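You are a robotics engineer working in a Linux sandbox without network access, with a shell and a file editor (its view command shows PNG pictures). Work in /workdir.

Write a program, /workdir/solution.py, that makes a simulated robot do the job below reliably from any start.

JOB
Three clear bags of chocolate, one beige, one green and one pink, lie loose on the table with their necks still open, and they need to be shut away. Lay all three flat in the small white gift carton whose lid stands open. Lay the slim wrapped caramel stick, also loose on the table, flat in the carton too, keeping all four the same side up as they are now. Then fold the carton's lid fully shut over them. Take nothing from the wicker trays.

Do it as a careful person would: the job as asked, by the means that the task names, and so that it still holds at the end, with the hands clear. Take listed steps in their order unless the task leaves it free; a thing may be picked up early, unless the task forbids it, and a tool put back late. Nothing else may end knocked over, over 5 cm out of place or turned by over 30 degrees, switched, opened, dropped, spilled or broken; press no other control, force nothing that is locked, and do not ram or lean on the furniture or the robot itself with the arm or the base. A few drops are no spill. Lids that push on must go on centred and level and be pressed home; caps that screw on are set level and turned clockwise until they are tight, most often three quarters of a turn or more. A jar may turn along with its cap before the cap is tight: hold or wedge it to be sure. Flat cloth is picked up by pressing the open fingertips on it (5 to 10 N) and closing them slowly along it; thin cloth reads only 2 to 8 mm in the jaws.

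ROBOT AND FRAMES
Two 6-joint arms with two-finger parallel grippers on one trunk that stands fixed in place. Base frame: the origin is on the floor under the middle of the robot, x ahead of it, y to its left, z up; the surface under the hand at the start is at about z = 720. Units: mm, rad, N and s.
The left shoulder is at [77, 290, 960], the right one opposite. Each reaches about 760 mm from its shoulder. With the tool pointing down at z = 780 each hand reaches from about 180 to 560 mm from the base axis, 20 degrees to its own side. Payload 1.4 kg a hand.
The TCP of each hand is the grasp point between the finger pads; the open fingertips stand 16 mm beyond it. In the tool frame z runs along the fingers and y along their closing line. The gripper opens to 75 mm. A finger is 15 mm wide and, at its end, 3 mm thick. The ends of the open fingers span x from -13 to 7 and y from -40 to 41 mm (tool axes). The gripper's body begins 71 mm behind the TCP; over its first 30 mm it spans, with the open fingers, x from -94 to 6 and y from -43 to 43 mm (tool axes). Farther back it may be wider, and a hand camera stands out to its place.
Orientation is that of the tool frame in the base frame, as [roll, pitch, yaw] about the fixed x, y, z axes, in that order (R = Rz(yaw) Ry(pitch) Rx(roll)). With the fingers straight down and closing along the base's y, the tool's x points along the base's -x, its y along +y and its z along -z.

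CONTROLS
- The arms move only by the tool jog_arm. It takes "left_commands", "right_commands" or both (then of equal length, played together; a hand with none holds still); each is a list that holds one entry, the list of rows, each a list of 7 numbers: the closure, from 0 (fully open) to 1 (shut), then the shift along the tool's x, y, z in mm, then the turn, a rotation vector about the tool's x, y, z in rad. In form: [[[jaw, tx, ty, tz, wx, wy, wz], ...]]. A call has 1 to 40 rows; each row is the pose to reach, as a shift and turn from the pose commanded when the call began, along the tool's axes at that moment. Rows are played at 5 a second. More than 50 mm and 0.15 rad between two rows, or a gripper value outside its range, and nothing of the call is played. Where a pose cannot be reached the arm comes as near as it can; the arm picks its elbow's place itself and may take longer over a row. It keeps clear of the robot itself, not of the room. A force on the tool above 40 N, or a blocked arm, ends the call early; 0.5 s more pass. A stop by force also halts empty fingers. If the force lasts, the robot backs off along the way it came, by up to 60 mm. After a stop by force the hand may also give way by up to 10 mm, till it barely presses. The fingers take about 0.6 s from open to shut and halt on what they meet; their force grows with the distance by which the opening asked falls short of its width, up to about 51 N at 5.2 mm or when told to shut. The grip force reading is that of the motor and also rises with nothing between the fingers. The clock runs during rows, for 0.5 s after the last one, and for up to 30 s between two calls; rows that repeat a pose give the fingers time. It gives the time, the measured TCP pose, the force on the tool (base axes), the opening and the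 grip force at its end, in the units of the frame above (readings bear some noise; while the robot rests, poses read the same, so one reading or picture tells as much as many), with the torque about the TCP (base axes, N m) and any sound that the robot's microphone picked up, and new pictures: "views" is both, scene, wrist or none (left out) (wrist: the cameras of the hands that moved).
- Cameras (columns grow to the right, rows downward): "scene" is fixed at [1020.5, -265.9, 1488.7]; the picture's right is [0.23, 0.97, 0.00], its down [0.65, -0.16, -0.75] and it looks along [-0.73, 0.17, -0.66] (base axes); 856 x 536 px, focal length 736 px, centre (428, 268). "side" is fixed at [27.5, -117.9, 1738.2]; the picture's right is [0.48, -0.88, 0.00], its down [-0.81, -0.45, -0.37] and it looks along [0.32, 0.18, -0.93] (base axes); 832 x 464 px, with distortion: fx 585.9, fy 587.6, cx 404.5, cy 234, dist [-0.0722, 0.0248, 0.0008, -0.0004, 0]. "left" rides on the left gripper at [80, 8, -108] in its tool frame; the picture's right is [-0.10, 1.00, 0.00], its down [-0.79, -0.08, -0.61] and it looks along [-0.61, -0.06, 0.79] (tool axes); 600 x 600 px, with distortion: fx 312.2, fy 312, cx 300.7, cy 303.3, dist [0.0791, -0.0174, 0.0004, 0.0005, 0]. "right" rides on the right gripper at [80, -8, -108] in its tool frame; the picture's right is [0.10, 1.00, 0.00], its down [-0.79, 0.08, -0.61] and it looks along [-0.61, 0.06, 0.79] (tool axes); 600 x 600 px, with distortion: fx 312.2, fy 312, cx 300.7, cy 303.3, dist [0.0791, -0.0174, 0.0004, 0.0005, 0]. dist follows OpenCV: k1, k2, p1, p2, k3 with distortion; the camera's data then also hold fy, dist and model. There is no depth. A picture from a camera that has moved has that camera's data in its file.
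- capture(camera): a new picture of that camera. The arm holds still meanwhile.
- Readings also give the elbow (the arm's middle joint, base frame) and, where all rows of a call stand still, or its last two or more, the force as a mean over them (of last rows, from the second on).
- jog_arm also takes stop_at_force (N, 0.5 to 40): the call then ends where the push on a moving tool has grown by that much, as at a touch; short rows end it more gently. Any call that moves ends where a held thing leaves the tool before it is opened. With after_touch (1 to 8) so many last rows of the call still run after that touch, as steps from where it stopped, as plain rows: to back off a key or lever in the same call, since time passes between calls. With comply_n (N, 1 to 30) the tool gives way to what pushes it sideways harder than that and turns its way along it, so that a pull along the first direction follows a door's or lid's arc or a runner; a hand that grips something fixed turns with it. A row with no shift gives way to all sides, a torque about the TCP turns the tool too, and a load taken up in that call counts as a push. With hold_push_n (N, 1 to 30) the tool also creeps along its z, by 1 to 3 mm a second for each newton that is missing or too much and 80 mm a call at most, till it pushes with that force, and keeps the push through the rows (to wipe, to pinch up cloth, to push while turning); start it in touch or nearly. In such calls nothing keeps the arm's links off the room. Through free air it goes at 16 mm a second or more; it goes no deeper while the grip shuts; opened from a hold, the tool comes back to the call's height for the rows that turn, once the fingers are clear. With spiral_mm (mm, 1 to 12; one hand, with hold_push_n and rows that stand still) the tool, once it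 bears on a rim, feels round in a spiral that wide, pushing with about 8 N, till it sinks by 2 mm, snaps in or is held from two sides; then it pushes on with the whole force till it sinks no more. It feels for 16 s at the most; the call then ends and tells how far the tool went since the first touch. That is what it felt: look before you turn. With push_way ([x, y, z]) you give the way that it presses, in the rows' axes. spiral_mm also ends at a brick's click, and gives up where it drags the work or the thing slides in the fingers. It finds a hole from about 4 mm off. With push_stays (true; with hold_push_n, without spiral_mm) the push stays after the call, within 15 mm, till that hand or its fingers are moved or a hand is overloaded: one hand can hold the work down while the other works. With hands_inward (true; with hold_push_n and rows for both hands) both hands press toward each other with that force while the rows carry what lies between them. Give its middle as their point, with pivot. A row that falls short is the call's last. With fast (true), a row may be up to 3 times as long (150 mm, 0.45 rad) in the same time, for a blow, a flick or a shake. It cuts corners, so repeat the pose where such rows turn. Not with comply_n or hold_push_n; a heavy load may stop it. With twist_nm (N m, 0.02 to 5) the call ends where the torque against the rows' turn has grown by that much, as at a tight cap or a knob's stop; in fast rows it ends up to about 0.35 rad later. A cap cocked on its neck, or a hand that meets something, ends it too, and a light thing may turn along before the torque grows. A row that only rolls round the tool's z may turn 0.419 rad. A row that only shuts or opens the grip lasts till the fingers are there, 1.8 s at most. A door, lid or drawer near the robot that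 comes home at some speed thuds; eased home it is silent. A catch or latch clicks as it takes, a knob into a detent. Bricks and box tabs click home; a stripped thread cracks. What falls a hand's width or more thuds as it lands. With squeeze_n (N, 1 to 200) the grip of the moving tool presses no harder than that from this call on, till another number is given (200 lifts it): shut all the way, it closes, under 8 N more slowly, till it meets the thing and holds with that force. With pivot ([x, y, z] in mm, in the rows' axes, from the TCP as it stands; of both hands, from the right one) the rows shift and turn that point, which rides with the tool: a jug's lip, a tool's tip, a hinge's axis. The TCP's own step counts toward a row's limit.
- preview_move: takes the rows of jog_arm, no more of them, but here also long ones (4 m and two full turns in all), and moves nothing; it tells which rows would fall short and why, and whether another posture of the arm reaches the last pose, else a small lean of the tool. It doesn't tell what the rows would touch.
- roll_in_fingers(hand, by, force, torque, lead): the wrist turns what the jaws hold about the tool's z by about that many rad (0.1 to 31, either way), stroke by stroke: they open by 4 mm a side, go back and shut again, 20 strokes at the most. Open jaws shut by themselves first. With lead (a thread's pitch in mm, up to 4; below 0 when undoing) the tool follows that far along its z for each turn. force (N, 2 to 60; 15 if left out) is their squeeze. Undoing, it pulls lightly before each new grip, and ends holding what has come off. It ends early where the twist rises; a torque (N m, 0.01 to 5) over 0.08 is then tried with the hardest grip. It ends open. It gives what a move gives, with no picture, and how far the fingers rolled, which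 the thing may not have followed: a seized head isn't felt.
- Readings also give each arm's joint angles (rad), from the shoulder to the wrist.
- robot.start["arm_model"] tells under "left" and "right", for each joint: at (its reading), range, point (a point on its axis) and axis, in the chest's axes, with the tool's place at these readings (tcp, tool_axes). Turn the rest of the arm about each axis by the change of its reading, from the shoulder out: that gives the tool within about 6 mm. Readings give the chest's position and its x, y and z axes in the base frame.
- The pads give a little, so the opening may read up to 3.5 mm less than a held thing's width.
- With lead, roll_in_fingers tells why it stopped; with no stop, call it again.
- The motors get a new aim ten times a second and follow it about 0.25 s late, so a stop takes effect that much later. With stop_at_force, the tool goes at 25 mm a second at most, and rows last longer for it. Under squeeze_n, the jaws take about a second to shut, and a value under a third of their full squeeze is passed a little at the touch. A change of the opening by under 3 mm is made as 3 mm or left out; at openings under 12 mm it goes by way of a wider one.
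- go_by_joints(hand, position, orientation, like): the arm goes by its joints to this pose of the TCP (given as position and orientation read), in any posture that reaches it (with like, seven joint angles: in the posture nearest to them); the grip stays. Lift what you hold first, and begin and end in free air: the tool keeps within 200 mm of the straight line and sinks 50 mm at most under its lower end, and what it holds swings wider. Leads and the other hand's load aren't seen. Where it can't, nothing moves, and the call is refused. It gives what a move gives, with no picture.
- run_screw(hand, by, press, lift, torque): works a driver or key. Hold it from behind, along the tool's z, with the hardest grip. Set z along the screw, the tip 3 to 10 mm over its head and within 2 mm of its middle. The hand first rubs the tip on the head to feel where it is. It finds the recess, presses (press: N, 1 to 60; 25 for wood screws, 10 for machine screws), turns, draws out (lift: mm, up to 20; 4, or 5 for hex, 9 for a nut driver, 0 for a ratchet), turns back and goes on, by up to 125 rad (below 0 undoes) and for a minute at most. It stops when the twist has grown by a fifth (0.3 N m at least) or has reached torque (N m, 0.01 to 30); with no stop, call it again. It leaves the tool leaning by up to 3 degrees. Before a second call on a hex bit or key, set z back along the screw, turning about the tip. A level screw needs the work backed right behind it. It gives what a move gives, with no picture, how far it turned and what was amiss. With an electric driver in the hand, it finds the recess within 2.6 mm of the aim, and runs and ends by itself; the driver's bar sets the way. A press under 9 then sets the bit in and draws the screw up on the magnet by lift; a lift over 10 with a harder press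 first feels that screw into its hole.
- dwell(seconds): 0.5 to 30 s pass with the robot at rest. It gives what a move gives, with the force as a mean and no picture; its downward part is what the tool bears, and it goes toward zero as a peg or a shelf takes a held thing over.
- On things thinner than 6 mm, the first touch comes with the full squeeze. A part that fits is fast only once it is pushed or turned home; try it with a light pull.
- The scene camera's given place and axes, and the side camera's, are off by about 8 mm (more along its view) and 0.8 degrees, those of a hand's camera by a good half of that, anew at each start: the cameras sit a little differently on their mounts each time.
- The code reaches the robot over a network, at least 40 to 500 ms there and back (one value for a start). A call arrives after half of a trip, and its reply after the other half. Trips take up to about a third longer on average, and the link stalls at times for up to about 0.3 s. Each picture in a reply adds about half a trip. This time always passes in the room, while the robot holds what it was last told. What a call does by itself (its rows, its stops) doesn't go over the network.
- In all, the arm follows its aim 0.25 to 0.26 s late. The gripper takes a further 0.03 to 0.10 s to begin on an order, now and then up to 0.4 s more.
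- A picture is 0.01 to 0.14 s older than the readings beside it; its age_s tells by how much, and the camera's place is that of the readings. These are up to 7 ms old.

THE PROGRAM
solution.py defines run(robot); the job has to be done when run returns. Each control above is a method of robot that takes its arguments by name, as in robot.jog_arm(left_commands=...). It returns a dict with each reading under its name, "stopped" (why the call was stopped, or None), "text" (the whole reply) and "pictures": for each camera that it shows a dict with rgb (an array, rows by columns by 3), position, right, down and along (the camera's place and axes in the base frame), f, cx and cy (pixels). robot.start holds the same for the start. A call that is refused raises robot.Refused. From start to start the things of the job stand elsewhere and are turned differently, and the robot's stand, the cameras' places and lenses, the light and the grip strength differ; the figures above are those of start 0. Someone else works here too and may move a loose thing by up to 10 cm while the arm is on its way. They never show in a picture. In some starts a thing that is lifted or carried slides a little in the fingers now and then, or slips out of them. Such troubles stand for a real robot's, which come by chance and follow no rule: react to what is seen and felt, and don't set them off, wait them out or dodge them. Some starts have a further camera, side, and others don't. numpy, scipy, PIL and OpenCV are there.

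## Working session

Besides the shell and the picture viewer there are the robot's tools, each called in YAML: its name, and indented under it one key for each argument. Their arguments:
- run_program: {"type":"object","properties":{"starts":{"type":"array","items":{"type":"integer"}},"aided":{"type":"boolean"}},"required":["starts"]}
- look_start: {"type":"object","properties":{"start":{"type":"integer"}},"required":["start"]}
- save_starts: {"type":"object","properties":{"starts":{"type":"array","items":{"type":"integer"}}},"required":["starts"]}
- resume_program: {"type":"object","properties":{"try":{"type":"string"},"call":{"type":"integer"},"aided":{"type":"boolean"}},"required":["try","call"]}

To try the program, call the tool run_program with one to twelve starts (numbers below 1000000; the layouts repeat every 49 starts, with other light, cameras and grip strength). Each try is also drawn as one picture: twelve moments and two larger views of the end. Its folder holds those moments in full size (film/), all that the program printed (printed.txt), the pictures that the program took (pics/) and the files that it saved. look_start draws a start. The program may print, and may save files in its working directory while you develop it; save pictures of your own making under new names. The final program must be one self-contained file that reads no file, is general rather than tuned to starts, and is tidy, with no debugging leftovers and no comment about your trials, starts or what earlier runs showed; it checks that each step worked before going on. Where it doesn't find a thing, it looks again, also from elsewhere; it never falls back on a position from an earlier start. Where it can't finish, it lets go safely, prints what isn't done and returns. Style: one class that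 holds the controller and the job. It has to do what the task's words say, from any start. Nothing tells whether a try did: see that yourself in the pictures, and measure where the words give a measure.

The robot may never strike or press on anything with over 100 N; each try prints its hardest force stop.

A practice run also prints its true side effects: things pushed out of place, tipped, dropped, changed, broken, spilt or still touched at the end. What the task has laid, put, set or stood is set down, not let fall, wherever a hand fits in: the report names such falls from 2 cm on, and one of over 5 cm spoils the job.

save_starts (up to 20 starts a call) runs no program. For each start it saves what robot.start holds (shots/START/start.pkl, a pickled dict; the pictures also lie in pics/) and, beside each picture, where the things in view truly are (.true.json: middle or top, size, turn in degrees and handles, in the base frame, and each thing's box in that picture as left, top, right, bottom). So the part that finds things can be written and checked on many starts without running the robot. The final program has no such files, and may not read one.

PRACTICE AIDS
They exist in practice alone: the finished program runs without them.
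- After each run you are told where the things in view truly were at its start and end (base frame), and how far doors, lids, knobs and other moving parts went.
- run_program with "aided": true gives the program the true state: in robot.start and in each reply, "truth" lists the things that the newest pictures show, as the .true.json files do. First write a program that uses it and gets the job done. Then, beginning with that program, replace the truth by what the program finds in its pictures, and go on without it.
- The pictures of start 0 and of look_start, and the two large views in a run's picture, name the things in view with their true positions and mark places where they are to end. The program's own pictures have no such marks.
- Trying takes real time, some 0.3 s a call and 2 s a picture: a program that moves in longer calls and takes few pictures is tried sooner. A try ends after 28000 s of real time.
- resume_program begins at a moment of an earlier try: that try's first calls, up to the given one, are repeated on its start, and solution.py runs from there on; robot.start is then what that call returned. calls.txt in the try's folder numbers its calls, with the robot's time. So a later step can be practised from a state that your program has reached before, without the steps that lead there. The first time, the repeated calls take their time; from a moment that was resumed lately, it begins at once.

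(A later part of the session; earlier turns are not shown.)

```bash
cd /workdir && cat src/e_plan.py
```

```text
    # ------------------------------------------------------------------ keeping clear

    def balls(self, arm, joints, opening, held=None):
        """Middles and radii of balls that fill the fingers (tips first), hand, wrist and load."""
        tool, points, _ = self.chain(arm, joints + self.misreading(arm, joints))
        fingers = np.vstack(FINGER_BALLS[:, None] * [[1, 1, 1, 1], [1, -1, 1, 1]])
        hand = np.vstack([fingers, PALM_BALLS])
        wrist = [[0.3, 0.7, 0], [0, 1, 0], [0, 0, 1]] @ points[..., 2:5, :]
        load = carry(held.frame, outline_of(held.shape)) if held else np.zeros((0, 3))
        middles = np.concatenate([carry(tool, hand[:, :3]), wrist, carry(tool, load)], -2) + arm.base
        spread = np.multiply.outer(opening / 2, np.sign(fingers[:, 1:2]))
        middles[..., :len(fingers), :] += spread * tool[..., None, :3, 1]
        return middles, np.r_[hand[:, 3], 34, 46, 48, np.full(len(load), 8)]

    def carton_boxes(self, lid):
        """Frames and half sizes of the carton's walls, lid and flap."""
        boxes = []
        for face in carton_faces(lid)[[0, 1, 2, 3, 5, 6]]:
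            sides = face[[1, 3]] - face[0]
            u, v = sides / norm(sides, axis=1, keepdims=True)
            boxes.append((self.carton.frame @ from_axes(face.mean(0), [u, v, np.cross(u, v)]),
                          np.r_[norm(sides, axis=1) / 2, 1]))
        return boxes

    def robot_boxes(self, arm):
        """Frames and half sizes of boxes round the rest of the robot."""
        boxes = [(pose(middle + arm.base), half) for middle, half in TRUNK]
        boxes.append((pose(arm.points[0]), (60, 60, 300)))
        return boxes + [(self.tool_at(other) @ shift(z=-110), (120, 70, 130))
                        for other in self.arms.values() if other is not arm]

    def obstacles(self, arm, but=None):
        return self.robot_boxes(arm) + self.packet_boxes(but)

    def packet_boxes(self, but=None):
        return [(p.frame, (*p.shape.film, p.shape.thick)) for p in self.loose if p is not but]

    def neighbours(self, packet):
        return self.packet_boxes(packet) + self.carton_boxes(self.carton.lid)

    @staticmethod
    def gap(middles, radii, boxes):
        """The least distance from the balls to any of the boxes."""
        points, least = np.ascontiguousarray(middles.reshape(-1, 3).T, np.float32), np.inf
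        for frame, half in boxes:
            box = np.float32(np.c_[inv(frame)[:3], half])
            beyond = np.maximum(abs(box[:, :3] @ points + box[:, 3:4]) - box[:, 4:], 0)
            least = np.minimum(least, (beyond * beyond).sum(0))
        return (np.sqrt(least).reshape(middles.shape[:-1]) - radii).min(-1)

    def intrusion(self, middles, radii):
        """How deep the balls reach into space that other things may fill; high up, that counts half."""
        if self.clutter is None:
            return np.zeros(middles.shape[:-2])
        level = np.clip((middles[..., 2] - radii - TABLE) // 20, 1, 14).astype(int)
        depth = radii + 10 + 3 * np.minimum(level, 4) - self.clutter[(level, *self.cells(middles))]
        return (np.maximum(depth, 0) * np.where(level < 4, 1, 0.5)).max(-1)

    @staticmethod
    def cells(points):
        """Where points lie in the maps of the table, whose cells are 10 mm wide."""
        cell = np.round((np.clip(points[..., :2] - AREA_MIDDLE, np.negative(AREA), AREA) + AREA) / 10)
        return cell[..., 0].astype(int), cell[..., 1].astype(int)

    def toll(self, arm, ways):
        """Cost of ways through six postures each, and by how much each comes too near to something."""
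        joints = np.concatenate([np.linspace(ways[:, i], ways[:, i + 1], count, axis=1)
                                 for i, count in enumerate((8, 11, 16, 11, 8))], 1)
        middles, radii = self.balls(arm, joints, self.opening(arm), arm.held)
        carton = self.carton_boxes(self.carton.lid) if self.carton else []
        pairs = [(ARM_BALLS, self.robot_boxes(arm)), (ARM_BALLS, carton), (None, arm.held and carton),
                 (None, self.packet_boxes()), (None, [(pose(), (2000, 2000, TABLE))])]
        gaps = np.array([self.gap(middles[:, :, :n], radii[:n], boxes) for n, boxes in pairs if boxes])
        steps = norm(np.diff(middles[:, :, [0, ARM_BALLS - 1]], axis=1), axis=-1).mean(-1)
        gone = np.pad(steps, ((0, 0), (1, 0))).cumsum(1)
        # A way that begins or ends close to something has to draw away from it by degrees.
        wanted = np.minimum(*(np.clip(0, gap, gap + way / 3) + way / 12 - 2
                              for gap, way in ((gaps[..., :1], gone), (gaps[..., -1:], gone[:, -1:] - gone))))
        short = sum(np.maximum(np.minimum(wanted, room) - gaps, 0) for room in (22, 8, 3)).max(0)
        intrusion, tight = self.intrusion(middles, radii), np.maximum(30 - gaps.min(0), 0)
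        lack = np.maximum(short.max(1), (intrusion.max(1) - intrusion[:, [0, -1]].max(1)) / 2)
        cost = gone[:, -1] + 15 * lack ** 2 + 60 * short.mean(1) + 5 * tight.mean(1)
        cost += 20 * np.maximum(steps - 30, 0).max(1) + 10 * intrusion.max(1) + 40 * intrusion.mean(1)
        if arm.held:
            cost += (steps * np.maximum(middles[:, 1:, 0, 2] - TABLE - 75, 0)).sum(1) / 20
        return cost, lack

    def route(self, arm, goal):
        """Joint angles along a short, low and clear way to the goal: a plain one, bent if need be."""
        start = self.joints(arm)
        rise, fall, x, y = grid((0, 35, 80, 150), (0, 35, 130), *[span(170, 85 if arm.held else 120)] * 2)
        first = self.joints_for(arm, shift(z=rise) @ self.tool_at(arm, start))[0]
        last = self.joints_for(arm, shift(z=fall) @ self.tool_at(arm, goal))[0]
        middles = [self.joints_for(arm, shift(x, y) @ self.tool_at(arm, first + part * (last - first)))[0]
                   for part in (0.2, 0.8)]
        ways = np.stack(np.broadcast_arrays(start, first, *middles, last, goal), 1)
        for spread in (0.35, 0.3, 0.2, 0.2, 0.12, 0.12, 0.06, 0.06):
            cost, lack = self.toll(arm, ways)
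            order = np.argsort(cost)
            ways = ways[np.tile(order[:6], 20)]
            if lack[order[0]] < 5:
                break
            bends = self.random.normal(0, spread, (114, 4, 6)) * self.random.random((114, 4, 1)) ** 2
            bent = np.clip(ways[6:, 1:5] + bends, *arm.limits)
            ways[6:, 1:5] = self.joints_for(arm, self.tool_at(arm, bent))[0]
        if lack[order[0]] > 14:
            raise RuntimeError(f"the {arm.hand} arm has no clear way")
        return ways[0, 1:]

    # ------------------------------------------------------------------ choosing poses

    def strain(self, arm, joints, room, gap, intrusion):
        """Cost of postures near the arm's limits, near obstacles or like ones that failed."""
        cost = 2 * ramp(room, 0.2, 0) ** 2 + 4 * ramp(gap, 16, 0) ** 2 + intrusion / 5 + (intrusion / 9) ** 2
        for hand, tried in self.tried:
            cost = cost + (hand == arm.hand) * ramp(abs(joints - tried).max(-1), 0.3, 0)
        return np.where((gap > 2) & (room > 0.02), cost, np.inf)

    def rate(self, arm, tools, opening, rise, but=None):
        """Cost of coming straight down by rise to each tool pose; infinite where that can't be."""
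        joints, room = self.joints_for(arm, tools)
        cost, near = np.full(room.shape, np.inf), room > 0.03
        if not near.any():
            return cost
        joints, opening = joints[near], np.broadcast_to(opening, near.shape)[near]
        boxes = self.obstacles(arm, but) + self.carton_boxes(self.carton.lid)
        way, room = self.joints_for(arm, shift(z=np.linspace(rise, 0, 4))[:, None] @ tools[near])
        # The robot keeps off its own trunk by the pose that it reads, not by the true one.
        gap = self.gap(*self.balls(arm, joints - self.misreading(arm, joints), opening), boxes[:1]) - 6
        for posture in way:
            middles, radii = self.balls(arm, posture, opening)
            over_table = (middles[..., 2] - radii - TABLE + 4)[:, TIP_BALLS:].min(1)
            gap = np.min([gap, over_table, self.gap(middles, radii, boxes)], 0)
        cost[near] = self.strain(arm, joints, room.min(0), gap, self.intrusion(middles, radii))
        return cost

    def viewpoints(self, arm, target, distances=(290, 360, 450), margin=70):
        """Roomy postures in which the hand's camera sees the target past the fingers, best first."""
        facing, pitch, lean, far = grid(np.arange(24) * 15 * DEG, np.arange(-15, 46, 15) * DEG,
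                                        np.arange(-1, 2) * 25 * DEG, distances)
        sight = carry(arm.mount, np.outer(far, [0, -np.sin(20 * DEG), np.cos(20 * DEG)]))
        joints, room = self.joints_for(arm, hand_pose(pose(target), facing, pitch, lean) @ pose(TIP - sight))
        middles, radii = self.balls(arm, joints, JAW)
        good = ((room > 0.1) & ((middles[..., 2] - radii).min(1) > TABLE + 1.8 * margin)
                & (self.gap(middles, radii, self.obstacles(arm)) > margin / 2)
                & (self.intrusion(middles, radii) == 0))
        if self.clutter is None:
            good &= norm((middles - arm.points[0])[..., :2], axis=-1).max(1) < 460
            good &= abs(middles[..., 1]).max(1) < 360
        if self.carton:
            into = inv(self.carton.frame)
            eyes = (into @ self.tool_at(arm, joints) @ arm.mount)[:, :3, 3]
            good &= self.gap(middles, radii, self.carton_boxes(self.carton.lid)) > margin
            seeing = good & unobstructed(place_of(into, target), eyes, self.carton.lid)
            # To calibrate, views of the lid's back will do where there are few others.
            good = good if self.clutter is None and seeing.sum() < 18 else seeing
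        return joints[good][np.argsort((far / 200 + abs(lean) + pitch - room)[good])]

    def berths(self, shape):
        """Frames in which a packet may come down on the stack in the carton, and their costs."""
        side, swing, roll, nod = grid((-1, 1), np.arange(-2, 3) * 8 * DEG,
                                      np.arange(-2, 3) * 6 * DEG, np.arange(-1, 2) * 4 * DEG)
        height = self.stack_height() + abs(roll) * shape.film[1] + abs(nod) * shape.film[0] / 2
        across = 0.6 * np.clip(self.packed[-1].frame[0, 3], -20, 20) if self.packed else 0
        frames = (self.carton.frame @ shift(across) @ spin("z", side * np.pi / 2 + swing)
                  @ shift(1, 0, height) @ spin("x", roll) @ spin("y", nod))
        return frames, (abs(swing) / 12 + abs(roll) / 6 + abs(nod) / 3) / DEG

    def stack_height(self):
        return FLOOR + sum(packet.shape.thick for packet in self.packed)

    def free_spots(self, packet=None):
        """Frames on bare table where a packet can wait for a better grip."""
        spots = on_table(*grid(np.arange(280, 600, 60), np.arange(-240, 370, 60), np.arange(8) * np.pi / 4))
        bare = self.clutter[0][self.cells(spots[:, :3, 3])] > 70
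        return spots[bare & (self.gap(spots[:, None, :3, 3], 80, self.neighbours(packet)) > 0)]

    def plan_grip(self, packet, frame=None):
        """The hand and grip that best bring a packet into the carton, or else to a spot between."""
        shape, frame = packet.shape, packet.frame if frame is None else frame
        arms = sorted(self.arms.values(), key=lambda arm: apart(frame, pose(arm.points[0])))
        along, facing, pitch = (a[:, None] for a in grid((-45, -28, -12, 5, 20), (0, np.pi),
                                                         np.arange(-45, 46, 7.5) * DEG))
        skew, lean, spare = grid(np.linspace(-1, 1, 7) * SKEW, np.arange(-1, 2) * 4 * DEG, (26, 12))
        opening = np.minimum(shape.grip / np.cos(skew) + 20 * np.tan(abs(skew)) + spare, JAW)
        holds = hand_pose(shift(along), facing, pitch)
        grips = hand_pose(shift(along), facing + skew, pitch, lean)
        awkward = ((pitch - 8 * DEG) / (35 * DEG)) ** 2 + ((along + 12) / 28) ** 2
        berths, price = self.berths(shape)
        take = np.array([self.rate(arm, frame @ grips, opening, 60, packet) for arm in arms])
        take += awkward + 1.5 * abs(skew / SKEW) ** 1.5 + abs(lean) / (2.5 * DEG) + (spare < 20)
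        straightened = carry(frame @ grips @ inv(holds), outline_of(shape))
        take += 3 * abs(skew / SKEW) * ramp(self.gap(straightened, 8, self.neighbours(packet)), 2, -4)
        # Both fingers must meet the packet's edges, and nothing else as they close.
        stagger = shape.grip / 2 * np.tan(abs(skew))
        swept = carry(frame @ grips, TIP + np.outer(opening, span(5, 1) / 10)[..., None] * [0, 1, 0])
        take[:, (along - stagger < 12 - shape.film[0]) | (along + stagger > 26)
             | (self.gap(swept, 4, self.neighbours(packet)) < 0)] = np.inf
        put = np.array([self.rate(arm, berths @ holds, shape.grip + RELEASE, 50, packet) for arm in arms])
        # A hand that is pitched far sees its load edge on, and so lays it down less exactly.
        onward, spots = (put + price).min(2, keepdims=True) + 5 * ramp(pitch / DEG, 35, 45), [None]
        if (take + onward).min() > take.min() + 3.5:
            spots += list(self.free_spots(packet))
            rests = [np.array([self.rate(arm, spot @ holds, JAW, 60, packet) for arm in arms])
                     for spot in spots[1:]]
            onward = np.dstack([onward] + [2.5 + apart(spot, frame) / 300 + (rest + awkward + onward).min()
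                                           + rest for spot, rest in zip(spots[1:], rests)])
        cost = take.min(2) + onward.min(2)
        i, j = np.unravel_index(cost.argmin(), cost.shape)
        return Record(cost=cost.min(), arm=arms[i], hold=holds[j, 0], spot=spots[onward[i, j].argmin()],
                      grip=grips[j, take[i, j].argmin()], opening=opening[take[i, j].argmin()])

    def plan_pass(self, giver, taker, grip):
        """The frame in mid air at which one hand can take, with this grip, what the other holds."""
        x, y, z, yaw, roll, turn = grid((330, 400, 470), span(60, 60), (880, 940), span(40, 20) * DEG,
                                        np.outer((-1, 1), (60, 90, 120)) * DEG, np.arange(24) * 15 * DEG)
        frames, cost = shift(x, y, z) @ spin("z", yaw) @ spin("x", roll) @ spin("z", turn), z / 100
        for arm, tools in ((giver, frames @ inv(giver.held.frame)), (taker, frames @ grip)):
            joints, room = self.joints_for(arm, tools @ shift(z=np.array([0, -PART]))[:, None])
            middles, radii = self.balls(arm, joints, JAW)
            gap = self.gap(middles, radii, self.robot_boxes(arm)[:3] + self.carton_boxes(self.carton.lid))
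            cost += self.strain(arm, joints, room / 2, gap - 15, self.intrusion(middles, radii)).max(0)
        if not np.isfinite(cost).any():
            raise RuntimeError("the hands have no room to meet")
        return frames[cost.argmin()]

    def plan_fold(self):
        """The hand, and the tool poses in which its shut fingers lead the lid's edge down."""
        behind, offset, facing, pitch, lean = grid((32, 24, 16), (-45, 0, 45), np.arange(24) * 15 * DEG,
                                                   np.arange(-20, 41, 12) * DEG, np.arange(-2, 3) * 15 * DEG)
        hands, lid = hand_pose(np.eye(4), facing, pitch, lean), self.carton.lid
        angles = np.linspace(lid, min(lid, 6 * DEG), int(lid / (10 * DEG)) + 2)
        slant = np.arctan2(-hands[:, 2, 2], hands[:, 0, 2])[:, None]
        edge = shift(HALF_WIDTH - LID * np.cos(angles), offset[:, None], RIM + 3 + LID * np.sin(angles))
        lap = np.minimum(angles, slant)
        arcs = edge @ shift(18 * np.cos(lap), 0, -18 * np.sin(lap)) @ hands[:, None]
        start = shift(behind[:, None] * np.sin(lid), 0, 20 * max(np.cos(lid), 0)) @ arcs[:, :1]
        tools, costs = self.carton.frame @ np.concatenate([start, arcs], 1), []
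        for arm in self.arms.values():
            joints, room = self.joints_for(arm, tools[:, 1:])
            cost = np.where(room.min(1) > 0.03, self.rate(arm, tools[:, 0], 0.0, 30), np.inf)
            near = np.isfinite(cost)
            middles, radii = self.balls(arm, joints[near], 0.0)
            gaps = [self.gap(middles[:, i, TIP_BALLS:], radii[TIP_BALLS:],
                             self.obstacles(arm) + self.carton_boxes(angle))
                    for i, angle in enumerate(angles)]
            cost[near] += self.strain(arm, joints[near, 0], room[near].min(1), np.min(gaps, 0),
                                      self.intrusion(middles, radii).max(1))
            costs.append(cost + abs(offset) / 60 + 2 * (1 + hands[:, 2, 2]) + np.maximum(hands[:, 0, 0], 0)
                         + 2 * np.maximum(hands[:, 0, 2], 0) + (32 - behind) / 8)
        return self.cheapest(costs, tools)

    def plan_push(self, start, length, but=None):
        """The hand, and the tool poses in which its shut fingertips go along a frame's x axis."""
        facing, pitch, lean = (a[:, None] * DEG
                               for a in grid(range(0, 360, 20), range(-30, 46, 15), span(24, 12)))
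        tools = hand_pose(start @ shift(np.linspace(0, length, 3)), facing, pitch, lean)
        return self.cheapest([np.where(self.joints_for(arm, tools[:, -1])[1] > 0.03, 0, np.inf)
                              + self.rate(arm, tools if but else tools[:, :1], 0.0, 45, but).max(1)
                              + (abs(np.cos(facing)) / 2 + abs(pitch) + abs(lean))[:, 0]
                              for arm in self.arms.values()], tools)

    def plan_shove(self, away):
        """The push from within, on one of its walls, that slides the carton about this way."""
        way = np.round(np.arctan2(*(away @ self.carton.frame[:2, :2])[::-1]) / (np.pi / 2)) * np.pi / 2
        wall = abs(np.cos(way)) * HALF_WIDTH + abs(np.sin(way)) * HALF_LENGTH
        start = self.carton.frame @ spin("z", way) @ shift(wall - 17, 0, RIM - 13)
        length = SHOVE - apart(self.carton.frame, self.home)
        return self.plan_push(start, length + 9) if length > 15 else Record(cost=np.inf)

    def plan_nudge(self, packet, limit):
        """The push on a packet's edge, or drag on its top, that best slides it over bare table.

        None if no such move, with the grip after it, costs less than the limit.
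        """
        shape, boxes, best = packet.shape, self.neighbours(packet), None
        moves = [(shift(side % 2 * shape.sweet_at) @ spin("z", side * np.pi / 2)
                  @ shift(-shape.film[side % 2] - 16), NUDGE, 0) for side in range(4)]
        moves += [(shift(shape.sweet_at, 0, 4) @ spin("z", way * np.pi / 4), far * NUDGE, far + 1.5)
                  for far, way in product((1, 2), range(8))]
        bare = min(self.clutter[0][self.cells(carry(packet.frame, outline_of(shape)))].min() + 45, 0)
        for start, length, price in moves:
            start = packet.frame @ start
            passed = pose(np.outer((0.5, 1), length * start[:3, 0])) @ packet.frame
            halfway, outline = outlines = carry(passed, outline_of(shape))
            track = np.vstack([halfway, place_of(start @ shift(np.arange(0, 20, 4)), np.zeros(3))])
            if min(self.clutter[0][self.cells(outline)].min() - bare, self.gap(outline, 15, boxes),
                   self.clutter[1][self.cells(outlines)].min(), self.gap(track, 4, boxes)) > 0:
                plan = self.plan_push(start, length + 10, packet)
                cost = price + plan.cost
                if cost < limit:
                    cost += self.plan_grip(packet, passed[-1]).cost
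                if cost < limit:
                    best, limit = plan, cost
        return best

    def cheapest(self, costs, tools):
        i, j = np.unravel_index(np.argmin(costs), np.shape(costs))
        return Record(cost=np.min(costs), arm=list(self.arms.values())[i], tools=tools[j])
```

```bash
cd /workdir && cat src/d_see.py && cat src/c_arm.py
```

```text
    # ------------------------------------------------------------------ pictures

    def look(self, name):
        """A new picture, with its camera and with soft maps of what its pixels show."""
        picture = self.robot.capture(camera=name)["pictures"][name]
        view = Record(name=name, hand=name in HANDS, ridges=None, packets=None,
                      f=np.array([picture["f"], picture.get("fy", picture["f"])]),
                      centre=np.array([picture["cx"], picture["cy"]]) - 0.5,
                      dist=picture.get("dist", np.zeros(5)), rgb=blur(picture["rgb"], 0.7))
        view.hidden = np.zeros(view.rgb.shape[:2], np.float32)
        if view.hand:
            arm = self.arms[name]
            view.joints, view.camera = self.joints(arm), self.tool_at(arm) @ arm.mount
            view.hidden[int(project(view, np.array([6, 0, -55]), arm.mount)[1]):] = 1
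            for side in (1, -1):
                finger = (FINGER_OUTLINE + [0, self.opening(arm) / 2, 0]) * [1, side, 1]
                cover(view.hidden, project(view, finger, arm.mount))
        else:
            view.camera = self.nudges[name] @ self.camera_pose(picture)
        red, green, blue = np.moveaxis(np.log(view.rgb + 12), 2, 0)
        yellow, warm, light = (red + green) / 2 - blue, red - green, view.rgb.max(2)
        wood = (yellow > 0.45) & (warm > 0) & (warm < 0.6 * yellow) & (light > 90)
        tone, warmth, view.light = ([float(np.median(m[wood])) for m in (yellow, warm, light)]
                                    if wood.sum() > 2000 else (0.85, 0.22, 200))
        view.pale = 1 - yellow / tone
        view.rosy = warm - warmth * yellow / tone
        lit = ramp(light / view.light, 0.3, 0.45)
        bleached = ramp(view.pale, 0.36, 0.54)
        tinted = np.maximum(ramp(view.pale, 0.93, 0.85), ramp(abs(view.rosy), 0.06, 0.12))
        view.wood = lit * (1 - bleached) * ramp(abs(view.rosy), 0.2, 0.12)
        view.film = lit * bleached * tinted
        view.white = lit * bleached * (1 - tinted)
        view.dark = np.float32(light < 0.22 * view.light)
        view.hidden = np.maximum(cv2.dilate(view.hidden, np.ones((5, 5))),
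                                 cv2.erode(view.dark, np.ones((9, 9))))
        return view

    def tour(self, arm, postures, count):
        """Pictures from the first of the postures and then from others, as unlike as can be."""
        traits = np.c_[postures, (self.tool_at(arm, postures) @ arm.mount)[:, :3, 3] / 80]
        novelty = np.full(len(postures), np.inf)
        for _ in postures[:count]:
            i = novelty.argmax()
            novelty = np.minimum(novelty, norm(traits - traits[i], axis=1))
            self.travel(arm, postures[i])
            yield self.look(arm.hand)

    @staticmethod
    def camera_pose(picture):
        return from_axes(picture["position"], [picture[axis] for axis in ("right", "down", "along")])

    @staticmethod
    def fingertips(arm, views):
        """Pixels of the open fingers' tips: the topmost patches that stay dark in all the views."""
        dark = ramp(np.max([view.rgb.max(2) / view.light for view in views], 0), 0.65, 0.4)
        tips = []
        for corner in np.round(project(views[0], SEEN_TIPS, arm.given_mount)).astype(int) - 35:
            patch = dark[corner[1]:, corner[0]:][:80, :70]
            rows = patch.sum(1, keepdims=True) + 1e-6
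            patch = patch * np.clip((60 - rows.cumsum(0)) / rows + 1, 0, 1) + 1e-9
            tips.append(corner + (patch * np.indices(patch.shape)).sum((1, 2))[::-1] / patch.sum())
        return np.array(tips)

    # ------------------------------------------------------------------ seeing the carton

    @staticmethod
    def ridge_maps(view):
        """Soft maps of the picture's edges, one for each of eight directions."""
        if view.ridges is None:
            shade = np.dstack([np.log(view.rgb.mean(2) + 12), 0.9 * view.pale])
            gx, gy = (cv2.Sobel(shade, -1, i, 1 - i, scale=1 / 8) for i in (1, 0))
            maps = []
            for angle in np.arange(8) * np.pi / 8:
                c, s = float(np.cos(angle)), float(np.sin(angle))
                across = norm(c * gx + s * gy, axis=2) - 1.5 * norm(c * gy - s * gx, axis=2)
                edge = ramp(across, 0.005, 0.06) * (1 - view.hidden)
                maps.append(np.pad(blur(edge, 3 if view.hand else 2), 1))
            view.ridges = np.array(maps, np.float16)
        return view.ridges

    def align_carton(self, view, frame, lids, reach, swing, plane=np.eye(4)):
        """The lid angle and the carton's frame, shifted in a plane, that best meet the picture's edges."""
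        ridges = self.ridge_maps(view)
        offsets = np.stack(grid(span(reach, 3), span(reach, 3)), -1) @ plane[:3, :2].T
        likely, best = 1 - 0.04 * (norm(offsets, axis=1) / reach) ** 2, (-1, frame, lids[0])
        for yaw, lid in product(span(swing, 3 * DEG), lids):
            turned = frame @ spin("z", yaw)
            points, along = carton_edges((inv(turned) @ view.camera)[:3, 3], lid)
            way = project(view, carry(turned, points + along)) - project(view, carry(turned, points))
            layer = np.round(np.arctan2(-way[:, 0], way[:, 1]) * 8 / np.pi).astype(int) % 8
            pixels = project(view, carry(turned, points) + offsets[:, None]) + 1.5
            column = np.clip(pixels[..., 0], 0, ridges.shape[2] - 1).astype(int)
            row = np.clip(pixels[..., 1], 0, ridges.shape[1] - 1).astype(int)
            score = ridges[layer, row, column].sum(1, float) / np.sqrt(len(points)) * likely
            if score.max() > best[0]:
                best = (score.max(), pose(offsets[score.argmax()]) @ turned, lid)
        return best[1:]

    @staticmethod
    def nearest_edges(view, points, ahead, width):
        """For model edge points: the picture's edge nearby, its normal, weight and visibility."""
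        pixels = project(view, points)
        way = project(view, ahead) - pixels
        way /= norm(way, axis=1, keepdims=True) + 1e-9
        normal, steps = way[:, ::-1] * [1, -1], span(width + 1, 0.25)
        lines = pixels[:, None] + steps[:, None] * normal[:, None]
        colour = np.mean([sample(view.rgb, lines + i * way[:, None]) for i in range(-2, 3)], 0)
        shade = colour @ [[1 / 3, 0.75], [1 / 3, 0.75], [1 / 3, -1.5]]
        slope = norm(shade[:, 4:] - shade[:, :-4], axis=2) / (colour.mean((1, 2))[:, None] + 20)
        clear = sample(view.hidden, lines[:, abs(steps) < 3], 1.0).max(1) < 0.01
        steps = steps[2:-2]
        peak = (slope * np.exp(-0.25 * (steps / width) ** 2)).argmax(1)
        weight = ramp(slope[np.arange(len(peak)), peak], 0.01, 0.05)
        weight *= clear & (abs(steps[peak]) < width)
        return pixels + steps[peak, None] * normal, normal, weight, clear

    def fit_carton(self, view, frame, lid, doubt=1.0, hinge=1e-4):
        """Refine the carton's frame and lid angle; doubt scales how far it may leave the table."""
        play = np.array([1e3, 1e3, doubt, 0.003 * doubt, 0.003 * doubt, 10, hinge])
        state = np.zeros(7)
        for width in (9, 6, 4, 3, 2) if view.hand else (5, 3, 2, 2):
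            now, angle = frame @ pose(state[:3], state[3:6]), lid + state[6]
            points, along = carton_edges((inv(now) @ view.camera)[:3, 3], angle)
            target, normal, weight, clear = self.nearest_edges(
                view, carry(now, points), carry(now, points + along), width)
            swing = np.cross([0, 1, 0], points - [HALF_WIDTH, 0, RIM])
            swing[points[:, 2] < RIM + 1e-3] = 0

            def misfit(x):
                placed = carry(frame @ pose(x[:3], x[3:6]), points + swing * (lid + x[6] - angle))
                across = ((project(view, placed) - target) * normal).sum(1)
                return np.r_[weight * np.arctan(across * 3 / width) * width / 3, x / play]

            found = least_squares(misfit, state, x_scale=[1, 1, 1] + [0.005] * 4, max_nfev=15)
            state = found.x
        met = (weight > 0.3) & (abs(found.fun[:-7]) < 0.75 * weight)
        return Record(frame=frame @ pose(state[:3], state[3:6]), lid=lid + state[6], met=met.sum(),
                      share=met.sum() / max(clear.sum(), 1),
                      spread=np.linalg.pinv(found.jac.T @ found.jac, hermitian=True)[:6, :6])

    @staticmethod
    def carton_guesses(view, lid):
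        """Frames at which a view shows a pale patch of the carton's outline, best first."""
        x, y, yaw = grid(np.arange(200, 700, 14), np.arange(-350, 420, 14), np.arange(24) * 15 * DEG)
        frames, faces = on_table(x, y, yaw), carton_faces(lid)
        corners = np.array([faces[4], faces[4] + [0, 0, RIM - 2], faces[5]])
        points = np.vstack([*corners, *(corners + np.roll(corners, 1, 1)) / 2])
        vote = blur((view.white + 0.5 * view.film - view.wood) * (1 - view.hidden), 3)

        def likeness(part):
            pixels = project(view, carry(part, points))
            middle = pixels.mean(1, keepdims=True)
            return sum(weight * sample(vote, middle + scale * (pixels - middle)).mean(1)
                       for scale, weight in ((0.4, 1), (0.85, 1), (1.25, -1)))

        score, guesses = np.concatenate([likeness(part) for part in np.array_split(frames, 8)]), []
        for _ in range(12):
            i = score.argmax()
            guesses.append(frames[i])
            score[(apart(frames, frames[i]) < 50) & (abs(wrap(yaw - yaw[i])) < 35 * DEG)] = -9
        return guesses

    def match_carton(self, views, frame, lids, reach=12, swing=3.5 * DEG):
        """Each view's fit of the carton near a frame; of several lid angles, the best is refined."""
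        hinge = 2 * DEG if len(lids) > 1 else 1e-4
        return [self.fit_carton(view, *self.align_carton(view, frame, lids, reach, swing),
                                30 if view.hand and self.home is None else 3, hinge) for view in views]

    def search_carton(self, views):
        """The carton as the views show it, wherever it stands; None if they don't."""
        lid, fits = self.carton.lid if self.carton else LID_OPEN, []
        for guesses in zip(*(self.carton_guesses(view, lid) for view in views)):
            for view, guess in zip(views, guesses):
                fits += self.match_carton([view], guess, [lid], 40, 21.5 * DEG)
                fits += self.match_carton([view], levelled(fits[-1].frame) @ spin("z", np.pi), [lid], 24)
            if any(fit.met > 100 and fit.share > 0.88 for fit in fits):
                break
        if self.carton and not self.best_fit(fits, 0.85):
            for near in (self.carton, self.best_fit(fits, 0) or self.carton):
                fits += self.match_carton(views, near.frame, np.arange(60, 151, 4) * DEG, 24, 9.5 * DEG)
        return self.best_fit(fits, 0.6)

    @staticmethod
    def best_fit(fits, share):
        """The best of the fits that meet at least this share of the edges in sight, or None."""
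        return max((fit for fit in fits if fit.share > share and fit.met > 25),
                   key=lambda fit: fit.met * fit.share ** 2, default=None)

    def track_carton(self, views):
        """Bring the carton's place up to date; if it was moved, search with every camera."""
        fit = self.best_fit(self.match_carton(views, self.carton.frame, [self.carton.lid]), 0.7)
        if not fit or apart(fit.frame, self.carton.frame) > 8:
            fit = self.find_carton([*self.nudges, *HANDS])
        self.carton = Record(frame=levelled(fit.frame), lid=fit.lid)

    def sight_carton(self, view, turns):
        """The carton as an uncalibrated hand's camera shows it, turned in one of these ways, or None."""
        fits = []
        for turn, depth in product(turns, span(30, 10)):
            guess = pose(depth * view.camera[:3, 2]) @ self.carton.frame @ spin("z", turn)
            aligned = self.align_carton(view, guess, [self.carton.lid], 66, 12.5 * DEG, view.camera)
            fits.append(self.fit_carton(view, *aligned, doubt=30))
        return self.best_fit(fits, 0.8)

    def register(self, view, reach):
        """Set a view's camera right by where it shows the carton. Gives the correction, or None."""
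        fit = self.best_fit(self.match_carton([view], self.carton.frame, [self.carton.lid], reach), 0.7)
        if not fit:
            return None
        nudge = self.carton.frame @ inv(fit.frame)
        view.camera = nudge @ view.camera
        return nudge

    # ------------------------------------------------------------------ seeing the packets

    def top_view(self, view, frame, half_x, half_y, step=1):
        """Pixels of a grid on a frame's plane (rows along x), and which of them are out of sight."""
        x, y = np.meshgrid(span(half_x, step), span(half_y, step), indexing="ij")
        points = carry(frame, np.dstack([x, y, 0 * x]))
        pixels, into = project(view, points), inv(self.carton.frame)
        free = unobstructed(carry(into, points[1::3, 1::3]), (into @ view.camera)[:3, 3], self.carton.lid)
        behind = cv2.dilate(cv2.resize(np.float32(~free), x.shape[::-1]), np.ones((5, 5)))
        hidden = np.maximum(view.hidden, cv2.dilate(view.dark, np.ones((5, 5))))
        return pixels, np.maximum(sample(hidden, pixels, 1.0), behind)

    def in_carton(self, frame):
        return (abs((inv(self.carton.frame) @ frame)[:2, 3]) < [HALF_WIDTH, HALF_LENGTH]).all()

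    def spot_packets(self, view):
        """Everything on the table that a view shows to be a bag or a stick."""
        step = 3
        pixels, hidden = self.top_view(view, shift(*AREA_MIDDLE, TABLE + 4), *AREA, step)
        wood, film, white = (sample(m, pixels) * (1 - hidden)
                             for m in (view.wood, view.film, view.white))
        other = 1 - wood - film - white - hidden
        within = film + 0.2 * white - wood - other
        around = wood + 0.5 * (white + hidden) - 0.5 * (other + film)
        x, y = np.meshgrid(span(81, step), span(81, step), indexing="ij")
        yaws, found = np.arange(20) * np.pi / 20, []
        for shape in (BAG, STICK):
            scores = []
            for yaw in yaws:
                beyond = np.maximum(abs(x * np.cos(yaw) + y * np.sin(yaw)) - shape.film[0],
                                    abs(y * np.cos(yaw) - x * np.sin(yaw)) - shape.film[1])
                core, ring = beyond < -1, (beyond > 3) & (beyond < 12)
                scores.append(cv2.filter2D(within, -1, core / core.sum())
                              + cv2.filter2D(around, -1, ring / ring.sum()))
            score, turn = np.max(scores, 0), np.argmax(scores, 0)
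            for _ in range(6):
                i, j = np.unravel_index(score.argmax(), score.shape)
                if score[i, j] < 1.15:
                    break
                place = AREA_MIDDLE + (np.array([i, j]) - np.array(score.shape) // 2) * step
                packet = self.fit_packet(view, shape, on_table(*place, yaws[turn[i, j]]))
                packet.score = packet.outline + packet.sweet + score[i, j] - 1
< truncated lines 257-302 >
... corners = np.vstack([top, top + (eye[:2] - top) * (shape.thick - 3) / eye[2]])
                size = np.ptp(corners, axis=0) / 2
                sweet = border([ends, ends, sides, sides], corners.min(0) + size, size)
                colour = np.roll(alike, -way * shape.sweet_at, 0)[window]
                total = blur(film * outline + sweet + 0.6 * colour, 0.8)
                i, j = np.unravel_index(total.argmax(), total.shape)
                if total[i, j] > best.total:
                    at = turned @ shift(i - reach, j - reach) @ spin("z", (way < 0) * np.pi)
                    best = Record(frame=at, shape=shape, total=total[i, j],
                                  outline=outline[i, j], sweet=sweet[i, j], colour=colour[i, j])
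        top = best.frame @ shift(shape.sweet_at, 0, shape.thick - 1)
        pixels = self.top_view(view, top, shape.sweet[0] - 3, shape.sweet[1] - 2)[0]
        best.rosy = np.median(sample(view.rosy, pixels)) if rosy is None else rosy
        return best

    def best_packet(self, view, shape, frames, *search):
        """The best of the fits that begin at these frames."""
        fits = [self.fit_packet(view, shape, frame, *search) for frame in frames]
        return max(fits, key=lambda fit: fit.total)

    def read_side(self, view, packet):
        """A packet as it is or, if a fall on the table has brought its label up, fitted by that."""
        shape = packet.shape
        if not self.slips or self.in_carton(packet.frame):
            return packet
        pixels = self.top_view(view, packet.frame @ shift(z=shape.thick - 1), 80, 13)[0]
        shade = np.log(sample(view.rgb, pixels).mean(2) + 1)
        maps = shade, abs(shade - blur(shade, 3)), sample(view.pale, pixels), sample(view.rosy, pixels)
        shade, fine, pale, rosy = (sliding_window_view(m, (21, 17)).reshape(-1, 21 * 17) for m in maps)
        dark, middling, bright = np.percentile(shade, (10, 50, 90), axis=1)
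        white = (pale.min(1) > 0.87) & (pale.std(1) + rosy.std(1) < 0.04)
        printed = white & (middling - dark > bright - middling + 0.12) & (fine.mean(1) > 0.03)
        if printed.sum() < 8:
            return packet
        x, y = (along[printed].mean() for along in grid(span(70, 1), span(5, 1)))
        frame = packet.frame @ shift(x, y) @ spin("z", (x > 0) * np.pi) @ shift(-shape.label_at)
        overturned = Record(**{**vars(shape), "sweet": LABEL, "sweet_at": shape.label_at})
        return self.fit_packet(view, overturned, frame, 6, 4 * DEG, 1.0, rosy[printed].mean())

    def fit_stray(self, view):
        """The best match for the stray packet near where it was left, at any height and slope."""
        points, along = carton_edges((inv(self.carton.frame) @ view.camera)[:3, 3], self.carton.lid)
        dashes = carry(self.carton.frame, np.stack([points - 4 * along, points + 4 * along], 1))
        cv2.polylines(view.hidden, np.int32(np.round(project(view, dashes))), False, 1, 7)
        shape, rosy = self.stray.shape, self.stray.rosy
        frames = shift(z=np.arange(0, 40, 12)) @ levelled(self.stray.frame)
        rough = self.best_packet(view, shape, frames, 90, 60 * DEG, 0.3, rosy).frame
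        height, nod = grid(np.arange(0, 41, 4), np.arange(-2, 3) * 12 * DEG)
        frames = along_ray(view, rough, TABLE + height) @ spin("y", nod)
        return self.best_packet(view, shape, frames[height >= 45 * abs(nod)], 10, 5 * DEG, 0.3, rosy)

    def note_packets(self, views):
        """Replace the list of loose packets by what the views show, the clearest first."""
        self.loose = []
        for view in views:
            view.packets = view.packets or self.spot_packets(view)
        for packet in sorted((p for view in views for p in view.packets), key=lambda p: -p.score):
            offsets = [abs((inv(other.frame) @ packet.frame)[:2, 3]) for other in self.loose]
            near = min(apart(packet.frame, pose(arm.points[0])) for arm in self.arms.values()) < 720
            if (packet.score > 1.25 and near and not self.in_carton(packet.frame)
                    and not any((offset < [85, 34]).all() for offset in offsets)):
                self.loose.append(packet)

    def map_clutter(self, views):
        """Map, in layers of 20 mm, the distance to space that other things may fill.

        That is where no view sees the table, save on the robot's side of the table's near edge.
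        """
        x, y = np.meshgrid(span(AREA[0], 10), span(AREA[1], 10), indexing="ij")
        spots = np.dstack([x, y, 0 * x]) + [*AREA_MIDDLE, TABLE]
        points, bare, covered = spots + np.arange(14)[:, None, None, None] * [0, 0, 20], 0, 0
        for view in views:
            wood = view.wood * (1 - view.hidden) * ramp(abs(view.rosy), 0.14, 0.09)
            wood = cv2.dilate(cv2.erode(blur(wood, 1.5), np.ones((9, 9))), np.ones((7, 7)))
            pixels = project(view, points)
            bare = bare + (sample(wood, pixels) > 0.8)
            covered = covered + (sample(wood + view.hidden, pixels[0], 1.0) < 0.5)
        table = bare[0] > 0.3 * covered
        known = [(p.frame, (*p.shape.film, 1)) for p in self.loose if p.score > 1.5]
        known.append((self.carton.frame @ shift(30), (HALF_WIDTH + 40, HALF_LENGTH + 10, 1)))
        other = ~table & (self.gap(spots[..., None, :], 25, known) > 0)
        height = 20.0 * (bare == 0).sum(0) * other
        height[(bare[:3] > 0).all(0) | (bare[1:4] > 0).all(0)] = 0
        corners = cv2.approxPolyDP(cv2.convexHull(np.float32(spots[table][:, :2])), 20, True)[:, 0]
        outward = (np.roll(corners, -1, 0) - corners)[:, ::-1] * [1, -1]
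        edge = outward[:, 0].argmin()
        near = (spots[..., :2] - corners[edge]) @ outward[edge] > -45 * norm(outward[edge])
        layers = [other | near] + [(height > 20 * level) & ~near for level in range(1, 15)]
        self.clutter = 10 * np.array([distance_to(layer) for layer in layers])


class CartonPacker:
    """The robot's controller and the job. A step that fails raises RuntimeError."""

    def __init__(self, robot):
        self.robot, self.readings = robot, dict(robot.start)
        self.arms = {hand: self.make_arm(hand) for hand in HANDS}
        self.nudges = {name: np.eye(4) for name in robot.start["pictures"] if name not in HANDS}
        self.carton = self.home = self.clutter = self.stray = None
        self.loose, self.packed, self.tried, self.pushes, self.slips = [], [], [], 0, 0
        self.random = np.random.default_rng(0)

    # ------------------------------------------------------------------ the arm's geometry

    def make_arm(self, hand):
        start = self.readings
        model = {key: np.array(value) for key, value in start["arm_model"][hand].items()}
        chest = from_axes(start["chest position"], start["chest axes"])
        axes, points = model["axis"][JOINTS] @ chest[:3, :3].T, carry(chest, model["point"][JOINTS])
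        axes /= norm(axes, axis=1, keepdims=True)
        twists = np.zeros((6, 4, 4))
        twists[:, :3, :3], twists[:, :3, 3] = np.cross(np.eye(3), axes[:, None]), np.cross(points, axes)
        tool = pose(start[f"{hand}_position"],
                    Rotation.from_euler("xyz", start[f"{hand}_orientation"]).as_rotvec())
        mount = inv(tool) @ self.camera_pose(start["pictures"][hand])
        return Record(hand=hand, axes=axes, points=points, twists=twists,
                      at=model["at"][JOINTS], limits=model["range"][JOINTS].T,
                      tool=chest @ from_axes(model["tcp"], model["tool_axes"]),
                      wrist=points[5] + axes[5] * (axes[5] @ (points[4] - points[5])),
                      given_mount=mount, mount=mount, offset=np.zeros(6), sag=SAG, base=np.zeros(3),
                      lead=np.zeros(6), jaw=start[f"{hand}_width"], held=None)

    def joints(self, arm):
        return np.array(self.readings[f"{arm.hand}_joint angles"])[JOINTS]

    def opening(self, arm):
        return self.readings[f"{arm.hand}_width"]

    @staticmethod
    def chain(arm, joints):
        """Tool pose, joint points and joint axes of the ideal arm at these angles."""
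        turn = (joints - arm.at)[..., None, None]
        links = np.eye(4) + np.sin(turn) * arm.twists + (1 - np.cos(turn)) * (arm.twists @ arm.twists)
        for i in range(1, 6):
            links[..., i, :, :] = links[..., i - 1, :, :] @ links[..., i, :, :]
        lines = links[..., :3, :3] @ np.dstack([arm.points, arm.axes])
        return links[..., 5, :, :] @ arm.tool, lines[..., 0] + links[..., :3, 3], lines[..., 1]

    def misreading(self, arm, joints):
        """What the true joint angles have over those read: an offset, and sag under weight."""
        tool, points, axes = self.chain(arm, joints)
        middles = (points + np.concatenate([points[..., 1:, :], tool[..., None, :3, 3]], -2)) / 2
        arms = (np.triu(np.ones((6, 6))) * MASSES) @ middles
        arms -= np.cumsum(MASSES[::-1])[::-1, None] * points
        return arm.offset + arm.sag * (np.cross(arms, [0, 0, -9.81e-3]) * axes).sum(-1)

    def tool_at(self, arm, joints=None):
        """The true tool pose at these readings, or at the present ones."""
        joints = self.joints(arm) if joints is None else joints
        return pose(arm.base) @ self.chain(arm, joints + self.misreading(arm, joints))[0]

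    def joints_for(self, arm, tool):
        """Readings nearest to these true tool poses, and the room left to the arm's limits."""
        (pan, tilt, _, _, lean, roll), (base, shoulder, elbow, hinge) = arm.axes, arm.points[:4]

        def tilted(angle):
            return pose(turn=np.multiply.outer(angle, tilt))[..., :3, :3]

        motion = pose(-arm.base) @ tool @ inv(arm.tool)
        heading = angle_about(pan, arm.wrist - base, place_of(motion, arm.wrist) - base)
        motion = pose(base, np.multiply.outer(-heading, pan)) @ pose(-base) @ motion
        pitch = angle_about(tilt, roll, motion[..., :3, :3] @ roll)
        goal = place_of(motion, arm.wrist) + tilted(pitch) @ (hinge - arm.wrist) - shoulder
        upper, fore = elbow - shoulder, hinge - elbow
        cosine = ((goal ** 2).sum(-1) - upper @ upper - fore @ fore) / (2 * norm(upper) * norm(fore))
        bend = np.arccos(np.clip(cosine, -1, 0.98)) - angle_about(tilt, upper, fore)
        lift = angle_about(tilt, upper + tilted(bend) @ fore, goal)
        rest = tilted(-pitch) @ motion[..., :3, :3]
        joints = wrap(arm.at + np.stack([heading, lift, bend, pitch - lift - bend,
                                         angle_about(lean, roll, rest @ roll),
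                                         angle_about(roll, lean @ rest, lean)], -1))
        joints -= self.misreading(arm, joints)
        room = np.minimum(joints - arm.limits[0], arm.limits[1] - joints).min(-1)
        return np.clip(joints, *arm.limits), np.minimum(room, 0.98 - cosine)

    # ------------------------------------------------------------------ moving

    def jog(self, arm, steps, **options):
        """Play tool poses, given from the one now commanded, with the jaws at arm.jaw."""
        origin = np.eye(4)
        for first in range(0, len(steps), 40):
            part = inv(origin) @ steps[first:first + 40]
            rows = np.c_[np.full(len(part), 1 - arm.jaw / JAW).clip(0, 1), part[:, :3, 3], turn_of(part)]
            self.readings.update(self.robot.jog_arm(**{f"{arm.hand}_commands": [rows.tolist()]}, **options))
            if self.readings["stopped"]:
                arm.lead = np.zeros(6)
                raise RuntimeError(f"the {arm.hand} arm was stopped: {self.readings['stopped']}")
            origin = origin @ part[-1]

    def follow(self, arm, waypoints, pace):
        """Go through joint angles, at most pace mm a row, leading each joint by its friction."""
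        here = self.joints(arm)
        aims = [here + arm.lead]
        for there in waypoints:
            tools = self.chain(arm, np.linspace(here, there, 9))[0]
            steps = inv(tools[:-1]) @ tools[1:]
            length = 8 * max(norm(steps[:, :3, 3], axis=1).max(), 330 * norm(turn_of(steps), axis=1).max())
            eased = np.sin(np.linspace(0, np.pi / 2, int(length * np.pi / 2 / pace) + 2)[1:]) ** 2
            arm.lead = np.where(abs(there - here) > 1e-3, np.sign(there - here) * LAG,
                                arm.lead.clip(-LAG, LAG))
            aims += list(here + eased[:, None] * (there - here) + arm.lead)
            here = there
        tools = self.chain(arm, np.clip(aims, *arm.limits))[0]
        self.jog(arm, inv(tools[0]) @ tools[1:])

    @staticmethod
    def slack(arm, tool):
        """By how much the tool's height may miss its aim in free air; it grows with the reach."""
        return 2.5 + apart(tool, pose(arm.points[0])) / 200

    def slide(self, arm, tool):
        """Move a short way through free air, and correct till the tool has arrived."""
        goal = self.joints_for(arm, tool)[0]
        for _ in range(3):
            self.follow(arm, [goal], 16)
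            arm.lead += (goal - self.joints(arm)) / 2
            miss = norm((self.tool_at(arm) - tool)[:3, 3] / [3, 3, self.slack(arm, tool)])
            if miss < 0.7:
                return
        if miss > 2.2:
            raise RuntimeError(f"the {arm.hand} hand stays short of its aim")

    def travel(self, arm, goal):
        """Go to joint angles round whatever stands in the way."""
        if abs(goal - self.joints(arm)).max() > 0.02:
            self.follow(arm, self.route(arm, goal), 28 if arm.held else 36)

    def lift(self, arm, height):
        tools = shift(z=np.array([0.3, 1]) * height) @ self.tool_at(arm)
        self.follow(arm, self.joints_for(arm, tools)[0], 16)

    def lower(self, arm, tool, deepest, firm=1):
        """Sink in steps onto what lies at the tool pose and ease off. Gives the height above it.

        The joints are soft, so a touch shows as the tool staying short of its aim.
        """
        give = firm * self.slack(arm, tool)
        for aim in range(8, -deepest - 1, -4):
            goal = self.joints_for(arm, shift(z=aim) @ tool)[0]
            self.follow(arm, [goal], 6)
            arm.lead += goal - self.joints(arm)
            height, astray = self.tool_at(arm)[2, 3] - tool[2, 3], apart(self.tool_at(arm), tool) > 14
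            if astray or height - aim > (give if aim < -give else 2.2 * give):
                break
        push, arm.lead = arm.lead, arm.lead.clip(-LAG, LAG) / 2
        pushing, resting = self.chain(arm, self.joints(arm) + [push, arm.lead])[0]
        self.jog(arm, inv(pushing) @ resting[None])
        if astray:
            raise RuntimeError(f"the {arm.hand} hand is pushed aside on its way down")
        return height

    def set_jaw(self, arm, width):
        """Open or shut the jaws, gently, with the arm at rest."""
        if width != arm.jaw:
            rows, arm.jaw = 4 if width else 8, min(width, JAW)
            self.jog(arm, np.tile(np.eye(4), (rows, 1, 1)), squeeze_n=10)
```

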